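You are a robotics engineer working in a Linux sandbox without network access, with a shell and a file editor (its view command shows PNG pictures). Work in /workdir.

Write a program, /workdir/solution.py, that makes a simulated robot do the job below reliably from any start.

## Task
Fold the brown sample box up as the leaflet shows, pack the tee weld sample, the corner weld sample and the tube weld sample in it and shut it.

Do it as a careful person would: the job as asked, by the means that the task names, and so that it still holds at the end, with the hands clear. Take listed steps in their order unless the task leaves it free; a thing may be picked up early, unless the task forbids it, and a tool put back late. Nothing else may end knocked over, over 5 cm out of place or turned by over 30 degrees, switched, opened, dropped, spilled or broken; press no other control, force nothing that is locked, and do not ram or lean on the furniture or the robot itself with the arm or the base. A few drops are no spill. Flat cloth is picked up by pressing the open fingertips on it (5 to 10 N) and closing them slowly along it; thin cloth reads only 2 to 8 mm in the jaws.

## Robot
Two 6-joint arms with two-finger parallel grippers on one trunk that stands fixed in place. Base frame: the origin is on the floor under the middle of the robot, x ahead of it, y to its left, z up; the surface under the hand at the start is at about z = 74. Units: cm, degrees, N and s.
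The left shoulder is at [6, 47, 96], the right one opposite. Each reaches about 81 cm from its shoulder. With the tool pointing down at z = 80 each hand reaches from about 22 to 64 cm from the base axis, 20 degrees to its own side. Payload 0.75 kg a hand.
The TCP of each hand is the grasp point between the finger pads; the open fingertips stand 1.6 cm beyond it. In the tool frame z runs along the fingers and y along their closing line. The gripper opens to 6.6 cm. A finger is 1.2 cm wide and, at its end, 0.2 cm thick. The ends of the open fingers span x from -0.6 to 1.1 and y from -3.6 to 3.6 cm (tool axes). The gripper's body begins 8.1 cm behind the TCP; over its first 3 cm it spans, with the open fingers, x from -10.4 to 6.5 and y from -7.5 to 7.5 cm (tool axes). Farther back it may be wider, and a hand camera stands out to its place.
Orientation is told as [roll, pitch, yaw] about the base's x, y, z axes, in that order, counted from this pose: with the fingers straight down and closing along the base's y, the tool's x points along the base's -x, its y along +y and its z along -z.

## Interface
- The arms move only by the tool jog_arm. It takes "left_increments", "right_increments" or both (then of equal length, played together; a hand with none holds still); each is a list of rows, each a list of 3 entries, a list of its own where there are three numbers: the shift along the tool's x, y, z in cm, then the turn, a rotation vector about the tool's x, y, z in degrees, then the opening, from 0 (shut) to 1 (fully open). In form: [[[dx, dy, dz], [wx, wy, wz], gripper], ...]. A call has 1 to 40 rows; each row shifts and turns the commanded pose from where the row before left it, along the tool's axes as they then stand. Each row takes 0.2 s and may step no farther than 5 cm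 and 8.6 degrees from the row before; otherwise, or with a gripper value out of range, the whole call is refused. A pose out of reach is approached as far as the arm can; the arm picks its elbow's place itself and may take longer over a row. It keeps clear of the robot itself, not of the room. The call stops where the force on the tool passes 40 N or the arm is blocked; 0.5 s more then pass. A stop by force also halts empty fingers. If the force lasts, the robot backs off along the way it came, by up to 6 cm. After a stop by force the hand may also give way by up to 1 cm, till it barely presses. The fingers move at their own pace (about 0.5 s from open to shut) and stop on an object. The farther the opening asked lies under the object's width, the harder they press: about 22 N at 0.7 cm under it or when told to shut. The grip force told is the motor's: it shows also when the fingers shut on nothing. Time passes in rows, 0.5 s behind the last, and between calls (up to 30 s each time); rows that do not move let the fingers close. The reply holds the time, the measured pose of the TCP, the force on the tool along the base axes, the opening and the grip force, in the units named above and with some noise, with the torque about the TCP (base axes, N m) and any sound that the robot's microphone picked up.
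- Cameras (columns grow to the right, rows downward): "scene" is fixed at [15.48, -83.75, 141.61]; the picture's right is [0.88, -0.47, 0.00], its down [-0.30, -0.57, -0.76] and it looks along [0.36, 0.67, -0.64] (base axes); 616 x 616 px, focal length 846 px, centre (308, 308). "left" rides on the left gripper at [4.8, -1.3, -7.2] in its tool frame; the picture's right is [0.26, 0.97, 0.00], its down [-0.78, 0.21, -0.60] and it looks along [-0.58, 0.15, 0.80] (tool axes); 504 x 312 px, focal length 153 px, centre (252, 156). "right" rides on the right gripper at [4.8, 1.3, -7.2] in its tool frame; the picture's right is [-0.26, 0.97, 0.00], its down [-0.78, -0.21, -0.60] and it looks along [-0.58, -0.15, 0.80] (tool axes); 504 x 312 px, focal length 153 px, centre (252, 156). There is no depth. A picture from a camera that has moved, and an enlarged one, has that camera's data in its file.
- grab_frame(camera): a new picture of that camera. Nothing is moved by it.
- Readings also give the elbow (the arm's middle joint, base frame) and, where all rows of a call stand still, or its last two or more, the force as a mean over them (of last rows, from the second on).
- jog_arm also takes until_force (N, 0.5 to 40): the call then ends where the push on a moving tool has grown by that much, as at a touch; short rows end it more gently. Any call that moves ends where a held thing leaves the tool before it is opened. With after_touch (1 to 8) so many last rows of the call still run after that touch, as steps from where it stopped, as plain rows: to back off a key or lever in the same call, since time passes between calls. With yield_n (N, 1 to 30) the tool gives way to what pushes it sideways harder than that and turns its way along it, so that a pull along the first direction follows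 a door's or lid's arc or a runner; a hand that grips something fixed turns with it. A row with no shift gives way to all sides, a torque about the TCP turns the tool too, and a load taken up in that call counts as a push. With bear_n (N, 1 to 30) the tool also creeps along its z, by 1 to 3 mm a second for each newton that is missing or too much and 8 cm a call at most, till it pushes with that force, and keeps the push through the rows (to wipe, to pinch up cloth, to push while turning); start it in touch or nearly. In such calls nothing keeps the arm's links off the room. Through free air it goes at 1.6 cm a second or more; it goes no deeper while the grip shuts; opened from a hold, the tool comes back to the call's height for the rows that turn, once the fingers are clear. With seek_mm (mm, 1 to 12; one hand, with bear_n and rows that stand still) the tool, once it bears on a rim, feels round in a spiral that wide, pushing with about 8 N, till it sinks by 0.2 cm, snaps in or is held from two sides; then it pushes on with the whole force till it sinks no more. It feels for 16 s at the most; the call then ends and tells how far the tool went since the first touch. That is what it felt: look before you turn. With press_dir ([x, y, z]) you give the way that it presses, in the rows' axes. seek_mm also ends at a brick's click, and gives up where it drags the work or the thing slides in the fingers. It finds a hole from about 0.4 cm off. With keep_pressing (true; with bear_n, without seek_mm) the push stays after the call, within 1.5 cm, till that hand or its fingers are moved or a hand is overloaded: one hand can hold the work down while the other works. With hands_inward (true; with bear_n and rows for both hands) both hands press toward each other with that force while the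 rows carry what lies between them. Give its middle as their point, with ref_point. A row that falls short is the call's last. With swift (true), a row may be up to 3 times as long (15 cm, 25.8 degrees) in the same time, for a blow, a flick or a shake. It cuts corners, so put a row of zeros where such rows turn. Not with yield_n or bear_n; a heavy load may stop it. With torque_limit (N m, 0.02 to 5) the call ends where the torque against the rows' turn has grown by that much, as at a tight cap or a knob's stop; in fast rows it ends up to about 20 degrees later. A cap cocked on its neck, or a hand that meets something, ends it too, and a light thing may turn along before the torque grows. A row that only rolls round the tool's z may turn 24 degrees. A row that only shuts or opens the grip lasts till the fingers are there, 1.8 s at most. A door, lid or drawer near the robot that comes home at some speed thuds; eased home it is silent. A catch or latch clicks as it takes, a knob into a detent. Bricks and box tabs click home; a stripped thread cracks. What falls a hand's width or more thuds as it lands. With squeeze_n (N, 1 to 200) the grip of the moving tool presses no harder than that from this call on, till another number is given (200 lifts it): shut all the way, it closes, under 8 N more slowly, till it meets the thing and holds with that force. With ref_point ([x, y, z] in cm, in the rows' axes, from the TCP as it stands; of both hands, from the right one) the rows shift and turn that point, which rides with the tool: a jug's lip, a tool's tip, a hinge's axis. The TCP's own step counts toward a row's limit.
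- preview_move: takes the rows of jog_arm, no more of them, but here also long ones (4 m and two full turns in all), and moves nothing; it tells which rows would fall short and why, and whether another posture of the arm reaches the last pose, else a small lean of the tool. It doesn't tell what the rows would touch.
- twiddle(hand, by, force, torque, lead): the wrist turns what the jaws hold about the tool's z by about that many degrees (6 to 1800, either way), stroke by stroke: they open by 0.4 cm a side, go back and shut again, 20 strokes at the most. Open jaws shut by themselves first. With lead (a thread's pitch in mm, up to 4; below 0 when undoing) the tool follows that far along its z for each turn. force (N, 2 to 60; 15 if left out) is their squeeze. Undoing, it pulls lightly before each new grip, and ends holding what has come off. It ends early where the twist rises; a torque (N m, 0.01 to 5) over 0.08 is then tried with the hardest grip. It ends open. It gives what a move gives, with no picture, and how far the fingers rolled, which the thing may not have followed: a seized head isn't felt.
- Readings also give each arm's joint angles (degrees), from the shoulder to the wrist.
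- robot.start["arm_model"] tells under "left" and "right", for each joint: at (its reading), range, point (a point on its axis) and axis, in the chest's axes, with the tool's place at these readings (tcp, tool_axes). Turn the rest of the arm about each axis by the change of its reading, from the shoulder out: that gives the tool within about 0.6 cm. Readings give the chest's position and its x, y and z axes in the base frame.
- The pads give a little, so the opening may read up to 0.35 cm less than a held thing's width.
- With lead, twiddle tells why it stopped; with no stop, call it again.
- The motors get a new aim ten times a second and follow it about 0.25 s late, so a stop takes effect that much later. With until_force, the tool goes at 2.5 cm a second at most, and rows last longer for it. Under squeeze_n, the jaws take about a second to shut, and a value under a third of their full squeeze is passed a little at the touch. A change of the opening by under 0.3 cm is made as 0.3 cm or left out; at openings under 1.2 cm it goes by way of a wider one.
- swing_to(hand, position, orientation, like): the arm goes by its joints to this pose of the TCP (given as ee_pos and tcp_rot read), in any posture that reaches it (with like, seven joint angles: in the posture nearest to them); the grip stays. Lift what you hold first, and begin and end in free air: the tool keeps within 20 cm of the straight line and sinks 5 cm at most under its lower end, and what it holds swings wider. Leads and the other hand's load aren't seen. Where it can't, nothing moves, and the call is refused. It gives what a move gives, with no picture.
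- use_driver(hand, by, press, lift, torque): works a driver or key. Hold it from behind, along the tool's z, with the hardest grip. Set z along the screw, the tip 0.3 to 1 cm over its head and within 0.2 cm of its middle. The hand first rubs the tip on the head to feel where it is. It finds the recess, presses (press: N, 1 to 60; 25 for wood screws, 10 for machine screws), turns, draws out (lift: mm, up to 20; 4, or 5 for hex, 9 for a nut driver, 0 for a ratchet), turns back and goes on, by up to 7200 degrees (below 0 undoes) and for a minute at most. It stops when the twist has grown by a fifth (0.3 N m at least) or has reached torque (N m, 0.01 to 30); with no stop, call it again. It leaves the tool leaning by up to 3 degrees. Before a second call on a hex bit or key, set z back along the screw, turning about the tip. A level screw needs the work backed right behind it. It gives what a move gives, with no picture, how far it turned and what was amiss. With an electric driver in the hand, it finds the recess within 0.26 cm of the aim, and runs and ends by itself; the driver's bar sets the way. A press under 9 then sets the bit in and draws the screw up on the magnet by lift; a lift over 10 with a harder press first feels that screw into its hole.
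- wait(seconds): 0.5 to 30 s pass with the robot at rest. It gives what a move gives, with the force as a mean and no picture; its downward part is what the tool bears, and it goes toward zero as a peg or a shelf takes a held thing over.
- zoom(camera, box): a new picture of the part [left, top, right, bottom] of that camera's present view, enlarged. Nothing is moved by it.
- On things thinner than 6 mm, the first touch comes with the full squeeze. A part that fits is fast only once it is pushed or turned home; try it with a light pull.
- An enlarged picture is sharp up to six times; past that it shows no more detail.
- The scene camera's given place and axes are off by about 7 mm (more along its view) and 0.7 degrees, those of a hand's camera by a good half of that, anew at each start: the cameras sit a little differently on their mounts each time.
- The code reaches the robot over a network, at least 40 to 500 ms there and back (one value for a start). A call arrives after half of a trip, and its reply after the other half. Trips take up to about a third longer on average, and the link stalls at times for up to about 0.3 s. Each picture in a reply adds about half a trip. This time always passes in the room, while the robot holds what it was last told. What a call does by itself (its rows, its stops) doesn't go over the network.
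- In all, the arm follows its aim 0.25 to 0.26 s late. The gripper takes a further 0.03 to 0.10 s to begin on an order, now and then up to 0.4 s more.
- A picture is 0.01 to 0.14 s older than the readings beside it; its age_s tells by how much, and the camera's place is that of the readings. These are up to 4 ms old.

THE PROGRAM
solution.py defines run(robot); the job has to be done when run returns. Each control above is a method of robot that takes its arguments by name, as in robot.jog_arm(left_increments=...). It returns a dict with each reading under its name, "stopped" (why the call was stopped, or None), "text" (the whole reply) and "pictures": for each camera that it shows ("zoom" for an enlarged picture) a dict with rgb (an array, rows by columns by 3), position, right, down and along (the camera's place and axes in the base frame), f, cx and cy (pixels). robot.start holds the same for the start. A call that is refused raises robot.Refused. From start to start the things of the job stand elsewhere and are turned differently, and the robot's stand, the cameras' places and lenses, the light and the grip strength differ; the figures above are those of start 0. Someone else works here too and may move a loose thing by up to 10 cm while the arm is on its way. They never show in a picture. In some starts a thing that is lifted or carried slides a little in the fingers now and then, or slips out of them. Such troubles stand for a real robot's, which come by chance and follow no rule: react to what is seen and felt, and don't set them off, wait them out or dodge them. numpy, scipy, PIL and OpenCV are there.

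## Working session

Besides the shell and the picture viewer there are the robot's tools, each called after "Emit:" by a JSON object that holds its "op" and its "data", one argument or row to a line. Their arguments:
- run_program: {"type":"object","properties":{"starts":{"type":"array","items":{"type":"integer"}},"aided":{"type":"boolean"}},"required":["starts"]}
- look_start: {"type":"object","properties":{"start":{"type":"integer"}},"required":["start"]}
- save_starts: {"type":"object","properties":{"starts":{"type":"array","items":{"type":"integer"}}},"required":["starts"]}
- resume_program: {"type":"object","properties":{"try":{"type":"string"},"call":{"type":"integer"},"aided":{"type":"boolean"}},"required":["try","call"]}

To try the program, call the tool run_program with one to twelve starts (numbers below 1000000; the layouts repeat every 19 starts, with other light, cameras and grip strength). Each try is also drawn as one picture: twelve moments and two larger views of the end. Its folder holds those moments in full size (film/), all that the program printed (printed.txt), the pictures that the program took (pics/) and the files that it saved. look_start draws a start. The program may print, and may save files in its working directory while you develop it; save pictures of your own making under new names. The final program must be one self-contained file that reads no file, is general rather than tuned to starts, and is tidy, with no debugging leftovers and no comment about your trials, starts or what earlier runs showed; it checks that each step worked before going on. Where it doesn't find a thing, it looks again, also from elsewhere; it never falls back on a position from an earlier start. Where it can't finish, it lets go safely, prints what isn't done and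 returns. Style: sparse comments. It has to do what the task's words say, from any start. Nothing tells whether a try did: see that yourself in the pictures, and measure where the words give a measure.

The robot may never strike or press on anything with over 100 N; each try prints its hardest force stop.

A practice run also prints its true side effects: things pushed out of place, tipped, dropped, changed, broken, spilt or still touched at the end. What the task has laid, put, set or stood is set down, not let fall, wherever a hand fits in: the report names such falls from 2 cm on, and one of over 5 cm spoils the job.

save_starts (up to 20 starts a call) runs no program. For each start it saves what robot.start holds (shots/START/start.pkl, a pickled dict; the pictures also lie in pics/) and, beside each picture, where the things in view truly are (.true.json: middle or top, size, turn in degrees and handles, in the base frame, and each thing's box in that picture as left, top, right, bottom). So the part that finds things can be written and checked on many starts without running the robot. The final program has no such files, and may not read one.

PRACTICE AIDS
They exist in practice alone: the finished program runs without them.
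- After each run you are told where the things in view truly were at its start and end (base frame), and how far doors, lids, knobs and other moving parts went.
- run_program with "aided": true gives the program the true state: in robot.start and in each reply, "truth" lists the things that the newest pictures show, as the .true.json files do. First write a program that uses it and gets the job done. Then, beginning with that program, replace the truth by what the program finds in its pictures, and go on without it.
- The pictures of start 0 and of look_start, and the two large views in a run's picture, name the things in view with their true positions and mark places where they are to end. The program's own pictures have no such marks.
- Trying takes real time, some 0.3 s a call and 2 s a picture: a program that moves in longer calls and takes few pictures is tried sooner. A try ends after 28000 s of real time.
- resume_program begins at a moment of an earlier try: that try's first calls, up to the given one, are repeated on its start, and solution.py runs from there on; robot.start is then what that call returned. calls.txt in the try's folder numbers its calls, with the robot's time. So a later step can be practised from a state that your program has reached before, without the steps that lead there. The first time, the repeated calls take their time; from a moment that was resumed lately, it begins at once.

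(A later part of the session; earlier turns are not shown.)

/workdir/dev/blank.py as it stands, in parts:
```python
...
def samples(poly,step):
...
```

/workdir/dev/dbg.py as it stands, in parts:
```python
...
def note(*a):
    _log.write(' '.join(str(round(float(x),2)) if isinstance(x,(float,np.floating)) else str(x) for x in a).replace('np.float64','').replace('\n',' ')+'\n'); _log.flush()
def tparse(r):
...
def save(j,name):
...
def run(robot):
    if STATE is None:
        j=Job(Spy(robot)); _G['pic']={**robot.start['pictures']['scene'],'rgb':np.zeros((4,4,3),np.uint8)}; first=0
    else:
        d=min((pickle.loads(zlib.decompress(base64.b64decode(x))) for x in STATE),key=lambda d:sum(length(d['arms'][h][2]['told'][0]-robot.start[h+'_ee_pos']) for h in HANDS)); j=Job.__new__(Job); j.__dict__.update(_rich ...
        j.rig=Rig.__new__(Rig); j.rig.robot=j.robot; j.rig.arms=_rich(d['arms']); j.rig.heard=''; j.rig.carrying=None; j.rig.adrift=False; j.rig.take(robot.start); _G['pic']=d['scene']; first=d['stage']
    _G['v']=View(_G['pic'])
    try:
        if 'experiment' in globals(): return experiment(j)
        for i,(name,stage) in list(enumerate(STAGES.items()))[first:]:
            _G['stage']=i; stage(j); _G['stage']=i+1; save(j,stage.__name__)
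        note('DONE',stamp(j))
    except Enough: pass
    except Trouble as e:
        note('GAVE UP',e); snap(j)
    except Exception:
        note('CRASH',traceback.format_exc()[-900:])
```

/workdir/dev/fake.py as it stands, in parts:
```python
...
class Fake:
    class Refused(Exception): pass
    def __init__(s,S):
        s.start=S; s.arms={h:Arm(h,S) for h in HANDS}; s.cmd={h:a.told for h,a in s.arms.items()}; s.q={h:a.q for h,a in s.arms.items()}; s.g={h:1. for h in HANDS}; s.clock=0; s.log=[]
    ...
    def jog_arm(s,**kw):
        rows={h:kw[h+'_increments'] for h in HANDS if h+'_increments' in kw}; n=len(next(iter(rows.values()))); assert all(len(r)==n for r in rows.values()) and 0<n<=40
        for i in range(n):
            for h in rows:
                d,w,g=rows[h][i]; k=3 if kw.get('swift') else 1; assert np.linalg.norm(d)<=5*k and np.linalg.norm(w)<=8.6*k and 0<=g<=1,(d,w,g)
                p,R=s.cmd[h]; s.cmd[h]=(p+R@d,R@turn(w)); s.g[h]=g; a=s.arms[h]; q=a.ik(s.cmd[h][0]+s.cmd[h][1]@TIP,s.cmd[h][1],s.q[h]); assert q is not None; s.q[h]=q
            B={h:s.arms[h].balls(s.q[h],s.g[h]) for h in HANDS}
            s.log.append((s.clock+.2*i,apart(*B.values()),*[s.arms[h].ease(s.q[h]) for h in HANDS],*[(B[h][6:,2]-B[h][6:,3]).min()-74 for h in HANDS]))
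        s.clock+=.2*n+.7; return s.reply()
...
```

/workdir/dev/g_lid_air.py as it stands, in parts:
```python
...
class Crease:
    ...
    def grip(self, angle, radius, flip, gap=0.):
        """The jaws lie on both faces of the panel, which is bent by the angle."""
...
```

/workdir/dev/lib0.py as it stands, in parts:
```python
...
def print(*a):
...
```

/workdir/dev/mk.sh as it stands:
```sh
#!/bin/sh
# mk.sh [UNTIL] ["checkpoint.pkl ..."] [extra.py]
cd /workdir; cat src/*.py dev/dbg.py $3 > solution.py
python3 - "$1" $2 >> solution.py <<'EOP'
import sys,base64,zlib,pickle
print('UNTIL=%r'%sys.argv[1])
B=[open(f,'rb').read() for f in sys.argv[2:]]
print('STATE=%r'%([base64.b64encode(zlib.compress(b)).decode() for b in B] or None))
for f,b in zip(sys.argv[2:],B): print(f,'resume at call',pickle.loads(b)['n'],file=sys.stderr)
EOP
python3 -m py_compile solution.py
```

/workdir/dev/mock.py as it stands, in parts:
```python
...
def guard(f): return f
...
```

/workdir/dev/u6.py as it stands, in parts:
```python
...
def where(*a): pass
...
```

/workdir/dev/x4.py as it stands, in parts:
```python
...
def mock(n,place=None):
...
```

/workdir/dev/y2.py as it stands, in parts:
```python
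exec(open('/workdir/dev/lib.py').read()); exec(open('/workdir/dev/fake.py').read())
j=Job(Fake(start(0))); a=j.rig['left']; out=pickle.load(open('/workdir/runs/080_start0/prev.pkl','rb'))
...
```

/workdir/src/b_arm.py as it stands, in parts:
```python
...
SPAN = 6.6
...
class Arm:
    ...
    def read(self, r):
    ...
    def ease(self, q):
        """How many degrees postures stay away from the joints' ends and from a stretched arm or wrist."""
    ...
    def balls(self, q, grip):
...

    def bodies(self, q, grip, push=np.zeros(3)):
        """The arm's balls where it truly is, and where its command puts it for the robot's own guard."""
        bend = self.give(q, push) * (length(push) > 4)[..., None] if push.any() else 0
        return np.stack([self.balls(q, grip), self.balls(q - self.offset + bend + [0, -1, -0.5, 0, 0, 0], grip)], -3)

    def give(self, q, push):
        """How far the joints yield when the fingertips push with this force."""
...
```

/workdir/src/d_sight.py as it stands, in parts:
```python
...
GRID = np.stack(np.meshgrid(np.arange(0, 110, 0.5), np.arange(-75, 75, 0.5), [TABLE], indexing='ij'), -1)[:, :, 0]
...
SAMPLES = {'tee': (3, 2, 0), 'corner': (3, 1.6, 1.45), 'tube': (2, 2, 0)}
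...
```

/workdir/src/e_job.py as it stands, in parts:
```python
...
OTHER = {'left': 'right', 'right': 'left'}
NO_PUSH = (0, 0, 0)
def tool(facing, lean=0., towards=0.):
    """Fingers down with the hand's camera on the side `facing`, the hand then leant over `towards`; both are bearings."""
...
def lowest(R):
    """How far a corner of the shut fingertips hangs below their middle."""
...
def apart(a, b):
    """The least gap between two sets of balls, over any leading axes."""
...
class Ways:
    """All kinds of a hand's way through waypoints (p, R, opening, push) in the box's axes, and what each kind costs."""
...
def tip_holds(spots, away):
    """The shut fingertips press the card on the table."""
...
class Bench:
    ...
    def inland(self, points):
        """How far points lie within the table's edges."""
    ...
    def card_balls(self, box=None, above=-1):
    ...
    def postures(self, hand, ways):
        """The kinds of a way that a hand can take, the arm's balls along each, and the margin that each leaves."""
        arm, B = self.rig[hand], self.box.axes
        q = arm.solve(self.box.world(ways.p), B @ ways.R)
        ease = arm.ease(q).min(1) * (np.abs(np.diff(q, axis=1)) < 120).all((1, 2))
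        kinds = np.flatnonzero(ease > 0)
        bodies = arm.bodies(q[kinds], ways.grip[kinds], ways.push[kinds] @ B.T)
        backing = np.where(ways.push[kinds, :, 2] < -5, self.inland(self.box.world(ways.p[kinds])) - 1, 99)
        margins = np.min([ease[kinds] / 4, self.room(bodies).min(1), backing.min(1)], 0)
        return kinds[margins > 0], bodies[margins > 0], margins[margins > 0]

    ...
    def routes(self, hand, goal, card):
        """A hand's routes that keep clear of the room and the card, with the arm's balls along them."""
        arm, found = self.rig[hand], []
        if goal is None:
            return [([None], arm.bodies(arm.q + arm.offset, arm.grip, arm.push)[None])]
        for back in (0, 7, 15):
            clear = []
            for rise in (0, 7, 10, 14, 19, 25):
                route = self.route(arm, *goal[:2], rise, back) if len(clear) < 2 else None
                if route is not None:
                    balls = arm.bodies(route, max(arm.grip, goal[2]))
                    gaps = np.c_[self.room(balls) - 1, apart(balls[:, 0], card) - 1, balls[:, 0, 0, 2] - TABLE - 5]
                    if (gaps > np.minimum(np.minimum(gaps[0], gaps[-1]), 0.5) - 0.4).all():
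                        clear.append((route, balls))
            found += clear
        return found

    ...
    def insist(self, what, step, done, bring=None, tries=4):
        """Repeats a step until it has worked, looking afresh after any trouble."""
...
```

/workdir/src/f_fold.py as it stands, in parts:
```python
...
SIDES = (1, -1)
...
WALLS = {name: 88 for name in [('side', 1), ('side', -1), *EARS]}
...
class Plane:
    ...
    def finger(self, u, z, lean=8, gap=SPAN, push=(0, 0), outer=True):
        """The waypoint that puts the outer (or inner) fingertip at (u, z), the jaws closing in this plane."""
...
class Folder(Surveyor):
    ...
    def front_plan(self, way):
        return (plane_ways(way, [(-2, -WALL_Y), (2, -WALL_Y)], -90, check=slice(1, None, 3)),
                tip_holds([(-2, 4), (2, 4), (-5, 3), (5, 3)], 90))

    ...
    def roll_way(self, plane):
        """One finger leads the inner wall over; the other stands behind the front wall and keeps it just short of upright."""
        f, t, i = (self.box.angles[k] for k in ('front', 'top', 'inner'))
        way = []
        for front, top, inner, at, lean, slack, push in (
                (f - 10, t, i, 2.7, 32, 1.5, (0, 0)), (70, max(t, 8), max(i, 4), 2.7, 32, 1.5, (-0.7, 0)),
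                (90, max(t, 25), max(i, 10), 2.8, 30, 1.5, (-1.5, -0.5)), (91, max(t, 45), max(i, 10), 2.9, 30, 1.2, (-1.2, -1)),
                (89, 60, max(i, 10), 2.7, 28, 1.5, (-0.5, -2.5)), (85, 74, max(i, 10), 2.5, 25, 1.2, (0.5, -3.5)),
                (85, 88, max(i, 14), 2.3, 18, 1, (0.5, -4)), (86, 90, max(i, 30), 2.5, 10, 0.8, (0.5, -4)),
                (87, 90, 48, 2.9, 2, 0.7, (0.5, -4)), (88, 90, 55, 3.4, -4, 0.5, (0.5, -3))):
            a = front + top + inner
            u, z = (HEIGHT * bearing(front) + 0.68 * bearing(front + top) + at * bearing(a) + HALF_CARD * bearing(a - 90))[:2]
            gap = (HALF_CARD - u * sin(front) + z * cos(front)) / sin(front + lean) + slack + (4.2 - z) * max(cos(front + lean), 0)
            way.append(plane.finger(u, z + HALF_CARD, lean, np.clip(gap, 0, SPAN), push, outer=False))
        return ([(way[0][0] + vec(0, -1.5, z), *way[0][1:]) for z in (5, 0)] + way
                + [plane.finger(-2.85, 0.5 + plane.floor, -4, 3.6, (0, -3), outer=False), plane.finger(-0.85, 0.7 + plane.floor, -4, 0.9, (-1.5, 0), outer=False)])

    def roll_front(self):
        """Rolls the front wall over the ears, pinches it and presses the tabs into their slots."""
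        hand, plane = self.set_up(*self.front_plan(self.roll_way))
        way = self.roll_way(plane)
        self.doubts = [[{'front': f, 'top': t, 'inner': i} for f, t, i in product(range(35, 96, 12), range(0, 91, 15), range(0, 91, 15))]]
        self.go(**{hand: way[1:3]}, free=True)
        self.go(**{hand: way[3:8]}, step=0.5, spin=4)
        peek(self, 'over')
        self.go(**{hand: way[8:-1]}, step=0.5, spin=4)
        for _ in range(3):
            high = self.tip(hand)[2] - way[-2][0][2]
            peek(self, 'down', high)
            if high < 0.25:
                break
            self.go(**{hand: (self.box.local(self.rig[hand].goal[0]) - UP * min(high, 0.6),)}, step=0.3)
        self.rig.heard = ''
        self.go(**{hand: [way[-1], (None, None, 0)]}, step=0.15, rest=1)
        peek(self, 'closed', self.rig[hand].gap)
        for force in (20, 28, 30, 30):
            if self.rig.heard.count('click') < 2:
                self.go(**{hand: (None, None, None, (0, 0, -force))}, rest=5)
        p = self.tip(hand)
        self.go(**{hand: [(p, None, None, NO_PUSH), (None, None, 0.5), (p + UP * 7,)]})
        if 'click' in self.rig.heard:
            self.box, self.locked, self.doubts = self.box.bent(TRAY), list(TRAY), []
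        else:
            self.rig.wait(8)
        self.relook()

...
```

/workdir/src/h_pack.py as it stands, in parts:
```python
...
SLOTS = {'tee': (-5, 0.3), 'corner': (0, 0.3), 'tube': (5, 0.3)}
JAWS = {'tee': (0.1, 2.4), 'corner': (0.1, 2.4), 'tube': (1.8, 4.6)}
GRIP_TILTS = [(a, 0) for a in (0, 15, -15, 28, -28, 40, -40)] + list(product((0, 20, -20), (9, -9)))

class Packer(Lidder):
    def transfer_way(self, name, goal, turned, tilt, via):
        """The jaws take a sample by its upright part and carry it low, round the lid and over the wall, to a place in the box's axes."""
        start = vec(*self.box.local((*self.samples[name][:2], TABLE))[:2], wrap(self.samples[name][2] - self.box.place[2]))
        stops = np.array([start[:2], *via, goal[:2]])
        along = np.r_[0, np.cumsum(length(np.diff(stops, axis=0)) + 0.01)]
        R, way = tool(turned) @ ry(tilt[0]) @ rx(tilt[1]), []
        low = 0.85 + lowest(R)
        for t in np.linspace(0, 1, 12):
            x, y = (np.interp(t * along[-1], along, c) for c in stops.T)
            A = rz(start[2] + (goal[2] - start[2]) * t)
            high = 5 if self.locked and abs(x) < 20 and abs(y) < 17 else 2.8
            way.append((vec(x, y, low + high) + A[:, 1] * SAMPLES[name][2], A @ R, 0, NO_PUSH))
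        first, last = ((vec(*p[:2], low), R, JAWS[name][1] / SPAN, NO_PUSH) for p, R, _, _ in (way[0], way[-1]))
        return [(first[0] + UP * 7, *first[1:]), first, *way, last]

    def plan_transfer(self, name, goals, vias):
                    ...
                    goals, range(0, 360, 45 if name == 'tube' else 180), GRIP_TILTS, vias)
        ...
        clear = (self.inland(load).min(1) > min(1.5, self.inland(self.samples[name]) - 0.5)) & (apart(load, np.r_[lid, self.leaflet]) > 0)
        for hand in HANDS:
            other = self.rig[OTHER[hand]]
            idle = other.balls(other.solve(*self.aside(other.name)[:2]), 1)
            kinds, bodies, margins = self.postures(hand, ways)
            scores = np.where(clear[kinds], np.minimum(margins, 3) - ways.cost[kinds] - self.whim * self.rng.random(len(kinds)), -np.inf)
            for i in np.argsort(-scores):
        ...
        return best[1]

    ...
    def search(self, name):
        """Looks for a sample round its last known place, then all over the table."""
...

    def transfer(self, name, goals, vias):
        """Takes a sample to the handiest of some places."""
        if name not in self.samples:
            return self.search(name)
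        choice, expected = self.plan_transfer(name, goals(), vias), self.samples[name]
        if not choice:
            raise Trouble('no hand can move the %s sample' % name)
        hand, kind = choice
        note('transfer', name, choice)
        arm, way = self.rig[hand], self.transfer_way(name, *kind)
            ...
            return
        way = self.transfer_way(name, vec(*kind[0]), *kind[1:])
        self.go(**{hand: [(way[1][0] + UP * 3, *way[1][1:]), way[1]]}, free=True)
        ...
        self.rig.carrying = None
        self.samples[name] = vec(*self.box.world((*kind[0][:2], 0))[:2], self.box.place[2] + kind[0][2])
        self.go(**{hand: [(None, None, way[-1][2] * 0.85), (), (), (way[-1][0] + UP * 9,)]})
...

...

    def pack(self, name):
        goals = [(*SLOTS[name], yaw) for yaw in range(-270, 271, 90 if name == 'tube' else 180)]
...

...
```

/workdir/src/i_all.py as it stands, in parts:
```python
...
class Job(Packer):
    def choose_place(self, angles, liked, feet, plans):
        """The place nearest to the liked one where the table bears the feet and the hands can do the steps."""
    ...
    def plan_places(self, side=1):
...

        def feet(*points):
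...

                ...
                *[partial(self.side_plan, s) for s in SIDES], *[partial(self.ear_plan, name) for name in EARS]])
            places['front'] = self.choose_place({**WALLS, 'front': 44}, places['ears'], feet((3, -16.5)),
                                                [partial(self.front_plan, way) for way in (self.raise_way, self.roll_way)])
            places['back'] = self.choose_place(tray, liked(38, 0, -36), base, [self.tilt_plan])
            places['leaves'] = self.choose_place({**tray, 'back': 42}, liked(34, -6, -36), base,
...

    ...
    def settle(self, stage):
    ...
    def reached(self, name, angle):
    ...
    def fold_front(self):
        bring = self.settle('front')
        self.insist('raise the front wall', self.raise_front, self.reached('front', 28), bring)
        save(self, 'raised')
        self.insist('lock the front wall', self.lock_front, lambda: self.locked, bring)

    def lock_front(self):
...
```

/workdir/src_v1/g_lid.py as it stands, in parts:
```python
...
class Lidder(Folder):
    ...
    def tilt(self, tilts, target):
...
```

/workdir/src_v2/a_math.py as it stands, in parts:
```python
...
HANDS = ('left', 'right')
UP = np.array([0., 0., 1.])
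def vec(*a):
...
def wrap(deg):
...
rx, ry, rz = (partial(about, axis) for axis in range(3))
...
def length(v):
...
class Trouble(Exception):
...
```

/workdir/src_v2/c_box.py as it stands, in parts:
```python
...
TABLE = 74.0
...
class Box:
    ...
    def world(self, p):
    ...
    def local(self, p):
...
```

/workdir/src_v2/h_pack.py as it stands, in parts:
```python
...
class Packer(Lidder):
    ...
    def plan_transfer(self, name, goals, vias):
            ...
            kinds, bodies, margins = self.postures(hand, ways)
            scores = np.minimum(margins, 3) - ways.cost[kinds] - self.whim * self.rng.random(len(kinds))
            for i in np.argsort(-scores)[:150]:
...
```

```bash
cd /workdir && python3 - <<'EOF'
f='src/h_pack.py'; s=open(f).read()
a=s.index("    def transfer_way("); b=s.index("        for hand in HANDS:\n            other = self.rig[OTHER[hand]]")
s=s[:a]+'''    def carry_line(self, name, goal, via):
        """The places (x, y, yaw), in the box's axes, by which a sample gets to a goal."""
        start = vec(*self.box.local((*self.samples[name][:2], TABLE))[:2], wrap(self.samples[name][2] - self.box.place[2]))
        stops, t = np.array([start[:2], *via, goal[:2]]), np.linspace(0, 1, 12)
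        along = np.r_[0, np.cumsum(length(np.diff(stops, axis=0)) + 0.01)]
        return np.stack([*(np.interp(t * along[-1], along, c) for c in stops.T), start[2] + (goal[2] - start[2]) * t], 1)

    def transfer_way(self, name, course, turned, tilt):
        """The jaws take a sample by its upright part and carry it low, round the lid and over the wall."""
        R, way = tool(turned) @ ry(tilt[0]) @ rx(tilt[1]), []
        low, line = 0.85 + lowest(R), self.carry_line(name, *course)
        for (x, y, _), A in zip(line, rz(line[:, 2])):
            high = 5 if self.locked and abs(x) < 20 and abs(y) < 17 else 2.8
            way.append((vec(x, y, low + high) + A[:, 1] * SAMPLES[name][2], A @ R, 0, NO_PUSH))
        first, last = ((vec(*p[:2], low), R, JAWS[name][1] / SPAN, NO_PUSH) for p, R, _, _ in (way[0], way[-1]))
        return [(first[0] + UP * 7, *first[1:]), first, *way, last]

    def plan_transfer(self, name, goals, vias):
        def clear(course):
            load = np.array([(*self.box.world((x, y, 5.8)), 4) for x, y, _ in self.carry_line(name, *course)])
            return self.inland(load).min() > min(1.5, self.inland(load[0]) - 0.5) and apart(load[1:], np.r_[lid, self.leaflet]) > 0

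        best, walls, lid = (-np.inf, None), self.card_balls(above=1), self.card_balls(above=4.6)
        courses = list(filter(clear, product(goals, vias)))
        if not courses:
            return None
        ways = Ways(partial(self.transfer_way, name), lambda course, turned, tilt: abs(tilt[0]) / 14 + abs(tilt[1]) / 8 + len(course[1]) / 4,
                    courses, range(0, 360, 45 if name == 'tube' else 180), GRIP_TILTS)
        ways.cost += length(np.diff(ways.p, axis=1)).sum(1) / 40 + length(np.diff(ways.R[..., 0], axis=1)).sum(1) / 5
'''+s[b:]
s=s.replace("scores = np.where(clear[kinds], np.minimum(margins, 3) - ways.cost[kinds] - self.whim * self.rng.random(len(kinds)), -np.inf)","scores = np.minimum(margins, 3) - ways.cost[kinds] - self.whim * self.rng.random(len(kinds))")
s=s.replace('''    def transfer(self, name, goals, vias):
        """Takes a sample to the handiest of some places."""
        if name not in self.samples:
            return self.search(name)
        choice, expected = self.plan_transfer(name, goals(), vias), self.samples[name]
        if not choice:
            raise Trouble('no hand can move the %s sample' % name)
        hand, kind = choice
''','''    def transfer(self, name, choice):
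        if not choice:
            raise Trouble('no hand can move the %s sample' % name)
        (hand, kind), expected = choice, self.samples[name]
''')
s=s.replace("way = self.transfer_way(name, vec(*kind[0]), *kind[1:])","way, (x, y, yaw) = self.transfer_way(name, *kind), kind[0][0]")
s=s.replace("vec(*self.box.world((*kind[0][:2], 0))[:2], self.box.place[2] + kind[0][2])","vec(*self.box.world((x, y, 0))[:2], self.box.place[2] + yaw)")
a=s.index("    def pack(self, name):")
s=s[:a]+'''    def plan_rest(self, name, swept, liking):
        """The way to the best liked of the free spots that lie clear of the card."""
        spots, yaw = GRID[::6, ::6].reshape(-1, 3), wrap(self.samples[name][2] - self.box.place[2])
        things = [(swept, 7.5), (self.leaflet, 12)] + [(place[None], 9) for other, place in self.samples.items() if other != name]
        free = np.all([length(spots[:, None, :2] - points[:, :2]).min(1, initial=99) > gap for points, gap in things], 0)
        handy = np.min([np.abs(length(spots[:, :2] - arm.shoulder[:2]) - 40) for arm in self.rig.arms.values()], 0) < 17
        spots = sorted(spots[free & handy & (self.inland(spots) > 6) & (spots[:, 0] > 26)], key=lambda spot: length(spot[:2] - liking[:2]))
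        for i in range(0, min(len(spots), 64), 8):
            choice = self.plan_transfer(name, [(*self.box.local(spot)[:2], yaw + twist) for spot in spots[i:i + 8] for twist in (0, 60, -60)], [[]])
            if choice:
                return choice

    def pack(self, name):
        """Takes a sample to its place in the box or, if no hand can do that, to a spot nearer to it."""
        if name not in self.samples:
            return self.search(name)
        goals = [(*SLOTS[name], yaw) for yaw in range(-270, 271, 90 if name == 'tube' else 180)]
        self.transfer(name, self.plan_transfer(name, goals, DETOURS) or self.plan_rest(name, self.box.spots(), self.box.origin))

    def in_the_way(self, name, swept):
        return name not in self.samples or length(swept[:, :2] - self.samples[name][:2]).min() < 5.5

    def park(self, name, swept):
        """Sets a sample down clear of where the card will be."""
        if name not in self.samples:
            return self.search(name)
        self.transfer(name, self.plan_rest(name, swept, self.samples[name]))

'''
s=s.replace("""

class Packer""","""DETOURS = [[]] + [[(x * s, y) for y in ys] for s in SIDES for x, ys in ((13.5, [7]), (13.5, [24, 7]), (19, [0]), (19, [18, 0]))]


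class Packer""",1)
open(f,'w').write(s)
EOF
(python3 dev/x6.py "range(0,10)" > /tmp/a.txt 2>&1 &  python3 dev/x6.py "range(10,19)" > /tmp/b.txt 2>&1; wait); cut -c1-250 /tmp/a.txt /tmp/b.txt | awk '{print $1,$2,substr($0,length($0)-70)}'; sed -n 1,12p src/h_pack.py
```

```text
0 14s 1  3  8] 502:[ 1 12  8  3  0] 610:[ 3  7 10  8  7] 650:[ 1 16 14  6 11]
1 15s 0  3  8] 478:[ 2 11  6  3  1] 562:[ 3  8 15  8  7] 603:[ 1 15 14  6 11]
2 8s  11 13  3  8] 438:[ 1 12  8  3  0] 520:[3 8 4 8 5] 560:[ 1 16 14  6 10]
3 11s 21  3  8] 457:[ 1 12  8  3  0] GAVE UP could not pack the corner sample
4 14s 0  3  8] 485:[ 1 12  8  3  0] 574:[ 3 -1 13  8  7] 614:[ 1 16 14  6 11]
5 15s 0  3  8] 466:[ 1 12  8  3  0] 547:[ 3  8 14  8  7] 587:[ 1 15 14  6 11]
6 17s 0  3  8] 451:[ 2 11  6  3  1] 538:[ 3 14 14  8  7] 578:[ 1 16 14  6 11]
7 16s 21  3  8] 463:[ 1 12  8  3  0] GAVE UP could not pack the corner sample
8 12s 1  3  8] 444:[ 1 12  8  3  0] 531:[ 3 15 13  8  5] 571:[ 1 16 14  6 10]
9 14s  11 21  3  8] 502:[ 1 12  8  3  0] 623:[3 5 9 6 7] 663:[ 1 16 14  6 11]
10 30s [ 5 24 12  8  3] 460:[3 7 8 1 1] GAVE UP could not pack the tube sample
11 14s 0  3  8] 467:[ 2 11  6  2  0] 547:[ 3  9 14  8  7] 587:[ 1 16 14  6 11]
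12 11s 1  3  8] 450:[ 1 12  8  3  0] 568:[ 3  6 14  8  7] 609:[ 1 16 14  6 11]
13 15s 21  3  8] 479:[ 1 12  8  3  0] GAVE UP could not pack the corner sample
14 17s 21  3  8] 495:[ 1 12  8  3  0] GAVE UP could not pack the corner sample
15 19s 21  3  8] 492:[ 1 12  8  3  0] GAVE UP could not pack the corner sample
16 12s 1  3  8] 450:[ 1 12  8  3  0] 554:[ 3  6 14  8  7] 593:[ 1 16 14  6 11]
17 11s 18  3  8] 446:[ 2 11  6  2  0] GAVE UP could not pack the corner sample
18 11s 19  3  8] 455:[ 1 12  8  3  0] GAVE UP could not pack the corner sample
# ---------------------------------------------------------------- the samples

SLOTS = {'tee': (-5, 0.3), 'corner': (0, 0.3), 'tube': (5, 0.3)}
JAWS = {'tee': (0.1, 2.4), 'corner': (0.1, 2.4), 'tube': (1.8, 4.6)}
GRIP_TILTS = [(a, 0) for a in (0, 15, -15, 28, -28, 40, -40)] + list(product((0, 20, -20), (9, -9)))
DETOURS = [[]] + [[(x * s, y) for y in ys] for s in SIDES for x, ys in ((13.5, [7]), (13.5, [24, 7]), (19, [0]), (19, [18, 0]))]


class Packer(Lidder):
    def carry_line(self, name, goal, via):
        """The places (x, y, yaw), in the box's axes, by which a sample gets to a goal."""
        start = vec(*self.box.local((*self.samples[name][:2], TABLE))[:2], wrap(self.samples[name][2] - self.box.place[2]))
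```

```bash
cd /workdir && python3 dev/x6.py "[3,17]" v 2>&1 | sed 's/np.float64//g' | grep -E "^transfer|TROUBLE" | cut -c1-200 | head -30
```

```text
transfer tube ('right', ((((29.12553500511854), (0.6190401163209241), (-14.0)), []), 315, (-40, 0)))
transfer tee ('left', (((-5, 0.3, 90), []), 0, (-15, 0)))
transfer corner ('left', ((((-15.293317011266526), (19.877486128605547), (106.0)), []), 180, (0, 0)))
transfer corner ('left', ((((-15.293317011266526), (19.877486128605547), (106.0)), []), 0, (0, 0)))
transfer corner ('left', ((((-15.293317011266526), (19.877486128605547), (106.0)), []), 180, (0, 0)))
transfer corner ('left', ((((-15.293317011266526), (19.877486128605547), (106.0)), []), 0, (0, 0)))
transfer corner ('left', ((((-15.293317011266526), (19.877486128605547), (46.0)), []), 0, (0, 0)))
transfer corner ('left', ((((-10.26129360359398), (23.14532033869571), (-14.0)), []), 180, (0, 0)))
transfer corner ('left', ((((-3.5953530908763547), (23.8971428449496), (46.0)), []), 180, (0, 0)))
transfer tube ('right', ((((32.47933263036356), (1.4081732443847097), (25.0)), []), 0, (40, 0)))
transfer tee ('left', (((-5, 0.3, -90), [(-13.5, 7)]), 0, (0, 0)))
transfer corner ('left', ((((-17.433417461975854), (14.910598767201654), (10.0)), []), 180, (0, 0)))
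transfer corner ('left', ((((-17.433417461975854), (14.910598767201654), (10.0)), []), 180, (0, 0)))
transfer corner ('left', ((((-17.433417461975854), (14.910598767201654), (10.0)), []), 180, (0, 0)))
transfer corner ('left', ((((-2.3373472389582197), (24.71410139747214), (10.0)), []), 180, (0, 0)))
transfer corner ('left', ((((-2.3373472389582197), (24.71410139747214), (10.0)), []), 180, (0, 0)))
transfer corner ('left', ((((1.8125815699231334), (23.83200679868095), (10.0)), []), 180, (0, 0)))
transfer corner ('left', ((((-2.3373472389582197), (24.71410139747214), (70.0)), []), 180, (0, 0)))
```

```bash
cd /workdir && python3 - <<'EOF'
f='src/h_pack.py'; s=open(f).read()
s=s.replace("DETOURS = [[]] + [[(x * s, y) for y in ys] for s in SIDES for x, ys in ((13.5, [7]), (13.5, [24, 7]), (19, [0]), (19, [18, 0]))]",
"""DETOURS = [[]] + [[(x * s, y) for x, y in stops[first:]] for s in SIDES for first in (0, 1)
                  for stops in ([(13.8, 24), (13.8, 7), (9, 0.5)], [(19, 18), (19, 0)])]""")
s=s.replace("+ len(course[1]) / 4,","+ len(course[1]) / 6,")
open(f,'w').write(s)
EOF
(python3 dev/x6.py "range(0,10)" v > /tmp/a.txt 2>&1 &  python3 dev/x6.py "range(10,19)" v > /tmp/b.txt 2>&1; wait); cat /tmp/a.txt /tmp/b.txt | awk '/^STEP pack/{n++} /^[0-9]+ [0-9]+s/{print $1,$2,n,substr($0,length($0)-60); n=0}'
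```

```text
0 11s 3 02:[ 1 12  8  3  0] 589:[ 3 16 10  8  7] 629:[ 1 16 14  6 11]
1 16s 3 78:[ 2 11  6  3  1] 560:[ 3 16 15  8  7] 600:[ 1 16 14  6 11]
2 9s 3 38:[ 1 12  8  3  0] 518:[ 3 13  4  8  5] 558:[ 1 16 14  6 10]
3 12s 3 57:[ 1 12  8  3  0] 539:[ 3 11 12  7  7] 579:[ 1 16 14  6 11]
4 15s 3 85:[ 1 12  8  3  0] 573:[ 3 -1 14  8  7] 613:[ 1 16 14  6 11]
5 14s 3 66:[ 1 12  8  3  0] 547:[ 3 15 14  8  7] 586:[ 1 15 14  6 11]
6 15s 3 51:[ 2 11  6  3  1] 534:[ 3 11 15  7  7] 574:[ 1 16 14  6 11]
7 15s 3 63:[ 1 12  8  3  0] 547:[ 3  6 15  6  7] 587:[ 1 16 14  6 11]
8 10s 3 44:[ 1 12  8  3  0] 523:[ 3  7 13  8  5] 563:[ 1 16 14  6 10]
9 14s 3 02:[ 1 12  8  3  0] 586:[ 3 15  9  8  7] 625:[ 1 16 14  6 11]
10 27s 9  8  3] 460:[3 7 8 1 1] GAVE UP could not pack the tube sample
11 15s 3 67:[ 2 11  6  2  0] 548:[ 3  9 14  8  7] 588:[ 1 16 14  6 10]
12 12s 3 50:[ 1 12  8  3  0] 532:[ 3 16 15  8  7] 572:[ 1 16 14  6 11]
13 14s 3 79:[ 1 12  8  3  0] 562:[ 3 10 15  8  7] 603:[ 1 16 14  6 11]
14 14s 3 95:[ 1 12  8  3  0] 575:[ 3 12 15  8  7] 615:[ 1 16 14  6 11]
15 13s 3 92:[ 1 12  8  3  0] 574:[ 3 16 15  8  7] 614:[ 1 16 14  6 11]
16 12s 3 50:[ 1 12  8  3  0] 533:[ 3 12 15  8  7] 573:[ 1 16 14  6 11]
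17 11s 3 46:[ 2 11  6  2  0] 527:[ 3 14 12  8  7] 567:[ 1 13 15  6 11]
18 10s 3 55:[ 1 12  8  3  0] 537:[ 3 16 12  8  7] 577:[ 1 16 14  6 11]
```

```bash
cd /workdir && awk '/^place/{c++} c>=1' /tmp/b.txt | sed 's/np.float64//g; s/array//g' | grep -E "^place|^transfer|TROUBLE|^10 " | head -24 | cut -c1-170; python3 - <<'EOF'
import sys
sys.argv=sys.argv[:1]
exec(open('/workdir/dev/x4.py').read())
F,j=mock(10); print(j.box.place,j.samples,j.leaflet[[0,7,-8,-1]].round(0))
for p in [(22,-10),(25,-10),(30,-10),(30,-15),(35,-15),(40,-20),(25,0),(20,10),(30,0),(37.5,-5)]: print(p,j.inland(vec(*p)).round(1),end='; ')
EOF
```

```text
place ((-0.8083957990027568), ([ 36. ,  11.5, -48. ]), (1.5774040283772628))
place (-inf, None)
place ((-0.4372765689625844), ([ 43.5,   6.5, 240. ]), (0.8239181998570295))
place ((1.688869528549021), ([ 43.5,   6.5, 234. ]), (1.988869528549021))
place ((1.6313289171267447), ([ 38. ,   1.5, 222. ]), 2)
place ((1.2589307228946893), ([ 35.5,  10.5, 222. ]), 2)
place ((1.5735768126685914), ([ 36.5,   2.5, 207. ]), 2)
transfer tube ('left', ((((-30.801640903269984), (3.229383480790983), (-91.0)), []), 225, (-40, 0)))
transfer tee ('left', (((-5, 0.3, -90), []), 0, (0, 0)))
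transfer corner ('left', (((0, 0.3, 90), []), 180, (0, 9)))
transfer tube ('left', ((((-5.280301410522326), (-18.07258744657322), (-2.0)), []), 315, (0, 0)))
transfer tube ('left', ((((-5.280301410522326), (-18.07258744657322), (-2.0)), []), 270, (0, 0)))
transfer tube ('left', ((((-5.280301410522326), (-18.07258744657322), (-2.0)), []), 135, (0, 0)))
transfer tube ('left', ((((-5.280301410522326), (-18.07258744657322), (-2.0)), []), 90, (0, 0)))
transfer tube ('left', ((((-3.9183299113036862), (-15.399567874008115), (-2.0)), []), 180, (0, 0)))
transfer tube ('left', ((((-1.245310338738582), (-16.761539373226757), (-2.0)), []), 135, (0, 0)))
transfer tube ('left', ((((-1.245310338738582), (-16.761539373226757), (-2.0)), []), 315, (0, 0)))
10 27s 51:[ 6  5 10  3  6] 217:[2 6 3 0 1] 301:[ 3  7 10  4  5] 345:[ 5 24 12  8  3] 460:[3 7 8 1 1] GAVE UP could not pack the tube sample
place ((1.8274697110846165), ([ 37.5,  -5. , -42. ]), (1.8274697110846165))
place ((0.31998159074470034), ([ 45.,   1., -30.]), (1.8175306087152272))
place ((2.0), ([ 38.,   0., -36.]), 2)
place ((1.3278119796560806), ([ 35.5,  -7.5, -48. ]), 2)
place ((2.0), ([ 35.,  -1., -33.]), 2)
transfer tee ('left', ((((-19.742796365991286), (11.145491987839806), (114.0)), []), 180, (0, 0)))
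[ 40.6  12.9 -64. ] {'tee': array([ 35.9,  34.5, 124. ]), 'corner': array([ 24.6,  31.6, -96. ]), 'tube': array([ 52.8,  -5.5, -95. ])} [[43. 49. 74.  3.]
 [51. 60. 97.  3.]
 [72. 25. 74.  3.]
 [81. 36. 97.  3.]]
(22, -10) -12.1; (25, -10) -9.5; (30, -10) -6.0; (30, -15) -9.5; (35, -15) -6.0; (40, -20) -6.0; (25, 0) -5.0; (20, 10) -5.2; (30, 0) -0.5; (37.5, -5) 2.8; 
```

```bash
cd /workdir && python3 - <<'EOF'
f='src/h_pack.py'; s=open(f).read()
s=s.replace("min(1.5, self.inland(load[0]) - 0.5)","min(2, *self.inland(load[[0, -1]])) - 0.5")
open(f,'w').write(s)
f='src/e_job.py'; s=open(f).read()
s=s.replace("apart(balls[:, 0], card) - 1, balls[:, 0, 0, 2] - TABLE - 5]","apart(balls[:, 0], card) - 1, balls[:, 0, 0, 2] - TABLE - 5, arm.ease(route) / 4 - 1]")
open(f,'w').write(s)
f='dev/fake.py'; s=open(f).read()
s=s.replace("s.q[h]=q\n","s.q[h]=q\n                if a.ease(q)<2 and s.verbose: print('  EASE',h,q.round(0),s.cmd[h][0].round(0),kw.get('swift'))\n").replace("class Refused(Exception): pass","class Refused(Exception): pass\n    verbose=True")
open(f,'w').write(s)
EOF
(python3 dev/x6.py "[4,1]" v > /tmp/a.txt 2>&1 &  python3 dev/x6.py "[10,5]" v > /tmp/b.txt 2>&1; wait); cat /tmp/a.txt /tmp/b.txt | grep -B1 -E "EASE|^[0-9]+ [0-9]+s" | sed 's/np.float64//g' | cut -c1-200 | head -40; python3 -c "
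import pickle;S=pickle.load(open('/workdir/shots/0/start.pkl','rb'));print(S['arm_model']['right']['range'])"
```

```text
share ((0.8730077187881156), 'right', (Plane((-2.0), -1, -10),), ((2, 4), 40, 30, 315))
  EASE right [49. 66. 36.  8. 83. 77.] [42. -2. 76.] None
  EASE right [49. 67. 36.  9. 83. 77.] [42. -2. 76.] None
  EASE right [48. 66. 43.  5. 80. 77.] [41. -5. 73.] None
  EASE right [48. 67. 43.  5. 80. 77.] [42. -5. 73.] None
  EASE right [48. 67. 43.  5. 80. 77.] [42. -5. 73.] None
  EASE right [48. 67. 43.  5. 80. 77.] [42. -5. 73.] None
  EASE right [48. 67. 43.  5. 80. 77.] [42. -5. 73.] None
  EASE right [48. 67. 43.  5. 80. 77.] [42. -5. 73.] None
  EASE right [48. 67. 43.  5. 80. 77.] [42. -5. 73.] None
  EASE right [48. 67. 43.  4. 80. 76.] [41. -5. 72.] None
  EASE right [48. 68. 44.  3. 80. 76.] [41. -6. 71.] None
  EASE right [48. 68. 44.  3. 80. 76.] [41. -6. 71.] None
  EASE right [48. 68. 44.  3. 80. 76.] [41. -6. 71.] None
  EASE right [48. 68. 44.  3. 80. 76.] [41. -6. 71.] None
  EASE right [48. 68. 44.  3. 80. 76.] [41. -6. 71.] None
  EASE right [48. 68. 44.  3. 80. 76.] [41. -6. 71.] None
  EASE right [48. 66. 43.  3. 80. 77.] [42. -5. 73.] None
  EASE right [48. 66. 43.  3. 80. 77.] [42. -5. 73.] None
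  EASE right [48. 66. 43.  3. 80. 77.] [42. -5. 73.] None
  EASE right [48. 66. 43.  3. 80. 77.] [42. -5. 73.] None
  EASE right [48. 66. 43.  3. 80. 77.] [42. -5. 73.] None
  EASE right [48. 66. 43.  3. 80. 77.] [42. -5. 73.] None
  EASE right [48. 66. 43.  3. 80. 76.] [42. -5. 73.] None
  EASE right [48. 66. 43.  3. 80. 76.] [42. -5. 73.] None
  EASE right [48. 66. 43.  3. 80. 76.] [42. -5. 73.] None
  EASE right [48. 66. 43.  3. 80. 76.] [42. -5. 73.] None
  EASE right [48. 66. 43.  3. 80. 76.] [42. -5. 73.] None
  EASE right [48. 66. 43.  3. 80. 76.] [42. -5. 73.] None
--
share ((2.854478786786185), 'right', (0, 20, -90), (180, 0))
4 16s 81:[ 4 11  8  5  5] 241:[2 9 5 1 1] 322:[ 2 12  0  1  3] 367:[ 3 11 10  3  8] 485:[ 1 12  8  3  0] 574:[ 3 11 14  8  7] 614:[ 1 16 14  6 11]
--
share ((0.8730077187881156), 'right', (Plane((-2.0), -1, -10),), ((2, 4), 40, 30, 315))
  EASE right [49. 66. 37.  8. 83. 77.] [42. -2. 76.] None
  EASE right [49. 67. 36.  9. 83. 77.] [42. -2. 76.] None
  EASE right [48. 66. 43.  5. 80. 77.] [41. -5. 73.] None
  EASE right [48. 67. 43.  5. 80. 77.] [42. -5. 73.] None
  EASE right [48. 67. 43.  5. 80. 77.] [42. -5. 73.] None
  EASE right [48. 67. 43.  5. 80. 77.] [42. -5. 73.] None
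[[-175.0, 175.0], [-104.0, 70.0], [0.0, 0.0], [2.0, 178.0], [-175.0, 175.0], [-105.0, 126.0], [-175.0, 175.0]]
```

```bash
cd /workdir && python3 - <<'EOF'
def sub(f,a,b):
    s=open(f).read(); assert s.count(a)==1,(f,a,s.count(a)); open(f,'w').write(s.replace(a,b))
A,D,E,F,G,H,I=('src/'+x for x in ('b_arm.py','d_sight.py','e_job.py','f_fold.py','g_lid.py','h_pack.py','i_all.py'))
sub(A,'''    def bodies(self, q, grip, push=np.zeros(3)):
        """The arm's balls where it truly is, and where its command puts it for the robot's own guard."""
        bend = self.give(q, push) * (length(push) > 4)[..., None] if push.any() else 0
        return np.stack([self.balls(q, grip), self.balls(q - self.offset + bend + [0, -1, -0.5, 0, 0, 0], grip)], -3)
''','''    def commanded(self, q, push):
        bend = self.give(q, push) * (length(push) > 4)[..., None] if push.any() else 0
        return q - self.offset + bend + [0, -1, -0.5, 0, 0, 0]

    def bodies(self, q, grip, push=np.zeros(3)):
        """The arm's balls where it truly is, and where its command puts it for the robot's own guard."""
        return np.stack([self.balls(q, grip), self.balls(self.commanded(q, push), grip)], -3)
''')
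sub(E,"""        bodies = arm.bodies(q[kinds], ways.grip[kinds], ways.push[kinds] @ B.T)
""","""        q, push = q[kinds], ways.push[kinds] @ B.T
        bodies, ease = arm.bodies(q, ways.grip[kinds], push), np.minimum(ease[kinds], arm.ease(arm.commanded(q, push)).min(1) + 2)
""")
sub(E,"np.where(ways.push[kinds, :, 2] < -5,","np.where(push[..., 2] < -5,")
sub(E,"np.min([ease[kinds] / 4, self.room","np.min([ease / 4, self.room")
sub(F,"""                + [plane.finger(-2.85, 0.5 + plane.floor, -4, 3.6, (0, -3), outer=False), plane.finger(-0.85, 0.7 + plane.floor, -4, 0.9, (-1.5, 0), outer=False)])""",
"""                + [plane.finger(u, z + plane.floor, -4, gap, push, outer=False)
                   for u, z, gap, push in ((-2.85, 0.5, 3.6, (0, -3)), (-0.85, 0.7, 0.9, (-1.5, 0)), (-0.85, 0.7, 0.9, (0, -30)))])""")
sub(F,"""        way = self.roll_way(plane)
""","""        way = self.roll_way(plane)[:-1]
""")
sub(F,"-90, check=slice(1, None, 3)),\n                tip_holds([(-2, 4)","-90, check=slice(-1, 0, -3)),\n                tip_holds([(-2, 4)")
sub(I,"""            places['front'] = self.choose_place({**WALLS, 'front': 44}, places['ears'], feet((3, -16.5)),
                                                [partial(self.front_plan, way) for way in (self.raise_way, self.roll_way)])
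""","""            places['front'] = self.choose_place(WALLS, places['ears'], feet((3, -16.5)), [partial(self.front_plan, self.raise_way)])
            places['roll'] = self.choose_place({**WALLS, 'front': 44}, places['front'], feet((9, -7.5)), [partial(self.front_plan, self.roll_way)])
""")
sub(I,"""        bring = self.settle('front')
        self.insist('raise the front wall', self.raise_front, self.reached('front', 28), bring)
        save(self, 'raised')
        self.insist('lock the front wall', self.lock_front, lambda: self.locked, bring)
""","""        self.insist('raise the front wall', self.raise_front, self.reached('front', 28), self.settle('front'))
        save(self, 'raised')
        self.insist('lock the front wall', self.lock_front, lambda: self.locked, partial(self.bring, 'roll'))
""")
EOF
sed -i 's/verbose=True/verbose=False/' dev/fake.py
(python3 dev/x6.py "range(0,10)" v > /tmp/a.txt 2>&1 &  python3 dev/x6.py "range(10,19)" v > /tmp/b.txt 2>&1; wait); cat /tmp/a.txt /tmp/b.txt | sed 's/np.float64//g; s/array//g' | awk '/^place/{k++; if(k==2||k==3) p=p" "$0} /^STEP pack/{n++} /^drag/{d++} /^[0-9]+ [0-9]+s/{gsub(/place \(\([-0-9.]*\),/,"",p); gsub(/[0-9]{8,}/,"",p); gsub(/ +/," ",p); match($0,/\] [0-9]+:\[[^]]*\] [0-9]+:\[[^]]*\]/); print $1,$2,n,d,p,substr($0,RSTART,RLENGTH),($0~/GAVE|Trouble/?"TROUBLE":""); n=0;k=0;p="";d=0}'
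```

```text
0 15s 3 4  ([ 37.5, -5. , -42. ]), 2) ([ 37.5, -5. , -42. ]), 2) ] 272:[3 7 5 1 1] 340:[ 3 10 13  0  4] 
1 18s 3 2  ([ 43.5, 2.5, -42. ]), 2) ([ 42., 1., -42.]), 2) ] 237:[ 2 11  5  1  1] 323:[2 7 1 0 2] 
2 11s 3 2  ([ 43.5, 1. , -42. ]), 2) ([ 43.5, 1. , -42. ]), (1.)) ] 194:[2 9 5 1 1] 276:[3 9 4 0 3] 
3 11s 3 3  ([ 40.5, -2. , -42. ]), 2) ([ 40.5, -2. , -42. ]), 2) ] 214:[3 7 5 1 1] 296:[3 7 8 0 3] 
4 15s 3 4  ([ 43.5, 2.5, -42. ]), 2) ([ 42., 1., -42.]), 2) ] 241:[2 9 5 1 1] 327:[3 7 1 0 2] 
5 16s 3 3  ([ 43.5, 2.5, -42. ]), 2) ([ 42., 1., -42.]), 2) ] 222:[2 9 5 1 1] 308:[3 7 1 0 2] 
6 12s 3 2  ([ 43.5, 2.5, -42. ]), 2) ([ 42., 1., -42.]), 2) ] 191:[2 9 5 1 1] 277:[3 7 1 0 2] 
7 17s 3 2  ([ 39., -5., -42.]), 2) ([ 39., -5., -42.]), 2) ] 219:[ 2 12  5  1  1] 302:[3 8 7 0 4] 
8 15s 3 2  ([ 40.5, -2. , -42. ]), 2) ([ 40.5, -2. , -42. ]), 2) ] 201:[3 7 5 1 1] 283:[3 7 8 0 3] 
9 16s 3 4  ([ 36., -5., -48.]), 2) ([ 36., -5., -48.]), (1.)) ] 271:[ 3 10  3  1  1] 340:[3 9 6 0 4] 
10 26s 3 4  ([ 46.5, 5.5, -66. ]), (1.)) ([ 43.5, 4. , -72. ]), (1.)) ] 230:[ 2  7  3  1 -1] 353:[2 5 5 1 3] 
11 15s 3 3  ([ 43.5, 2.5, -42. ]), 2) ([ 42., 1., -42.]), 2) ] 224:[2 9 5 1 1] 310:[3 7 1 0 2] 
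12 13s 3 2  ([ 37.5, -5. , -42. ]), 2) ([ 37.5, -5. , -42. ]), 2) ] 220:[3 7 5 1 1] 289:[ 3 10 13  0  4] 
13 19s 3 2  ([ 39., -5., -42.]), 2) ([ 39., -5., -42.]), 2) ] 236:[ 3 12  5  1  1] 318:[3 8 8 0 4] 
14 17s 3 3  ([ 39., -5., -42.]), 2) ([ 39., -5., -42.]), 2) ] 250:[ 2 12  5  1  1] 333:[3 8 7 0 4] 
15 17s 3 3  ([ 39., -5., -42.]), 2) ([ 39., -5., -42.]), 2) ] 250:[ 3 12  5  1  1] 331:[3 8 8 0 4] 
16 14s 3 1  ([ 37.5, -5. , -42. ]), 2) ([ 37.5, -5. , -42. ]), 2) ] 220:[3 7 5 1 1] 289:[ 3 10 13  0  4] 
17 11s 3 2  ([ 43.5, -2. , -36. ]), 2) ([ 43.5, -2. , -36. ]), 2) ] 202:[2 9 7 1 1] 285:[3 8 6 0 3] 
18 13s 3 3  ([ 42., -2., -36.]), 2) ([ 42., -2., -36.]), 2) ] 211:[ 3 12  5  1  1] 294:[ 3 11  8  0  3] 
```

```bash
cd /workdir && sed -i "s/    if STATE is None:/    if STATE is None or robot.start.get('clock',0)<1:/" dev/dbg.py && dev/mk.sh "" "runs/078_start13/ck_carried.pkl"
```

```text
runs/078_start13/ck_carried.pkl resume at call 495
```

Emit:
{"op": "resume_program", "data": {
  "try": "078_start13",
  "call": 495,
  "aided": true
}}

```text
start 13: the program ran to its end; ended at 1075 s after 64 calls; force stops 2, the hardest at 40 N; side effects: none; picture: runs/084_start13/film.png
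truly, at the start (base frame, cm): brown sample box middle [37.6, -10.2, 74.1], turned -102.0 degrees; tee weld sample middle [37.4, 15.7, 75.0], turned -55.0 degrees; brown sample box inside top [37.8, -10.3, 74.3], turned -102.0 degrees; corner weld sample middle [51.5, 9.7, 75.0], turned 161.0 degrees; tube weld sample middle [38.7, -29.1, 75.0], turned -5.0 degrees; brown sample box right back ear middle [42.6, -22.7, 74.1], turned to 0.0 degrees (shut 90.0, open 0.0); brown sample box right side middle [35.2, -21.1, 74.1], turned to 0.0 degrees (shut 90.0, open 0.0); brown sample box left front ear middle [32.4, 2.2, 74.1], turned to -0.0 degrees (shut 90.0, open 0.0); brown sample box right lid wing middle [50.1, -23.3, 74.1], turned to 0.0 degrees (shut 90.0, open 0.0); brown sample box right front ear middle [27.7, -19.4, 74.1], turned to -0.0 degrees (shut 90.0, open 0.0); brown sample box left side middle [40.0, 0.6, 74.1], turned to 0.0 degrees (shut 90.0, open 0.0); brown sample box inner wall middle [25.7, -7.7, 74.1], turned to -0.0 degrees (shut 90.0, open 0.0); brown sample box wall top middle [27.9, -8.1, 74.1], turned to -0.0 degrees (shut 90.0, open 0.0); brown sample box front wall middle [30.2, -8.6, 74.1], turned to -0.0 degrees (shut 90.0, open 0.0); brown sample box back wall middle [45.1, -11.9, 74.1], turned to -0.0 degrees (shut 90.0, open 0.0); brown sample box lid middle [52.0, -13.4, 74.1], turned to -0.0 degrees (shut 90.0, open 0.0)
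truly, at the end (base frame, cm): brown sample box middle [34.6, -1.9, 74.1], turned -34.0 degrees; brown sample box inside top [34.7, -1.8, 74.3], turned -34.0 degrees; brown sample box wall top middle [31.6, -6.4, 78.1], turned to 80.2 degrees (shut 90.0, open 0.0); brown sample box front wall middle [31.4, -6.6, 76.1], turned to 89.3 degrees (shut 90.0, open 0.0); brown sample box left back ear middle [31.9, 6.4, 76.1], turned to 89.5 degrees (shut 90.0, open 0.0); brown sample box inner wall middle [31.8, -6.1, 76.3], turned to 98.6 degrees (shut 90.0, open 0.0); brown sample box left lid wing middle [27.8, 3.3, 76.4], turned to 95.8 degrees (shut 90.0, open 0.0); brown sample box left side middle [27.0, 3.2, 76.1], turned to 89.8 degrees (shut 90.0, open 0.0); brown sample box right side middle [42.1, -7.1, 76.1], turned to 91.3 degrees (shut 90.0, open 0.0); brown sample box lid middle [35.0, -1.4, 77.8], turned to 95.9 degrees (shut 90.0, open 0.0); brown sample box back wall middle [37.8, 2.8, 76.1], turned to 87.0 degrees (shut 90.0, open 0.0)
truly, parts that move: brown sample box right back ear turns from 90 (shut) to 0 (open) degrees: 0 at the start, -65.8 to 172 on the way, 97.2 at the end; brown sample box right side turns from 90 (shut) to 0 (open) degrees: 0 at the start, 0 to 155.9 on the way, 91.3 at the end; brown sample box left front ear turns from 90 (shut) to 0 (open) degrees: -0 at the start, -37.5 to 172 on the way, 89.5 at the end; brown sample box right lid wing turns from 90 (shut) to 0 (open) degrees: 0 at the start, 0 to 171.8 on the way, 97.9 at the end; brown sample box right front ear turns from 90 (shut) to 0 (open) degrees: -0 at the start, -65.8 to 172 on the way, 89.5 at the end; brown sample box left side turns from 90 (shut) to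 0 (open) degrees: 0 at the start, 0 to 148.5 on the way, 89.8 at the end; brown sample box inner wall turns from 90 (shut) to 0 (open) degrees: -0 at the start, -0 to 110.1 on the way, 98.6 at the end; brown sample box wall top turns from 90 (shut) to 0 (open) degrees: -0 at the start, -0 to 97.5 on the way, 80.2 at the end
```

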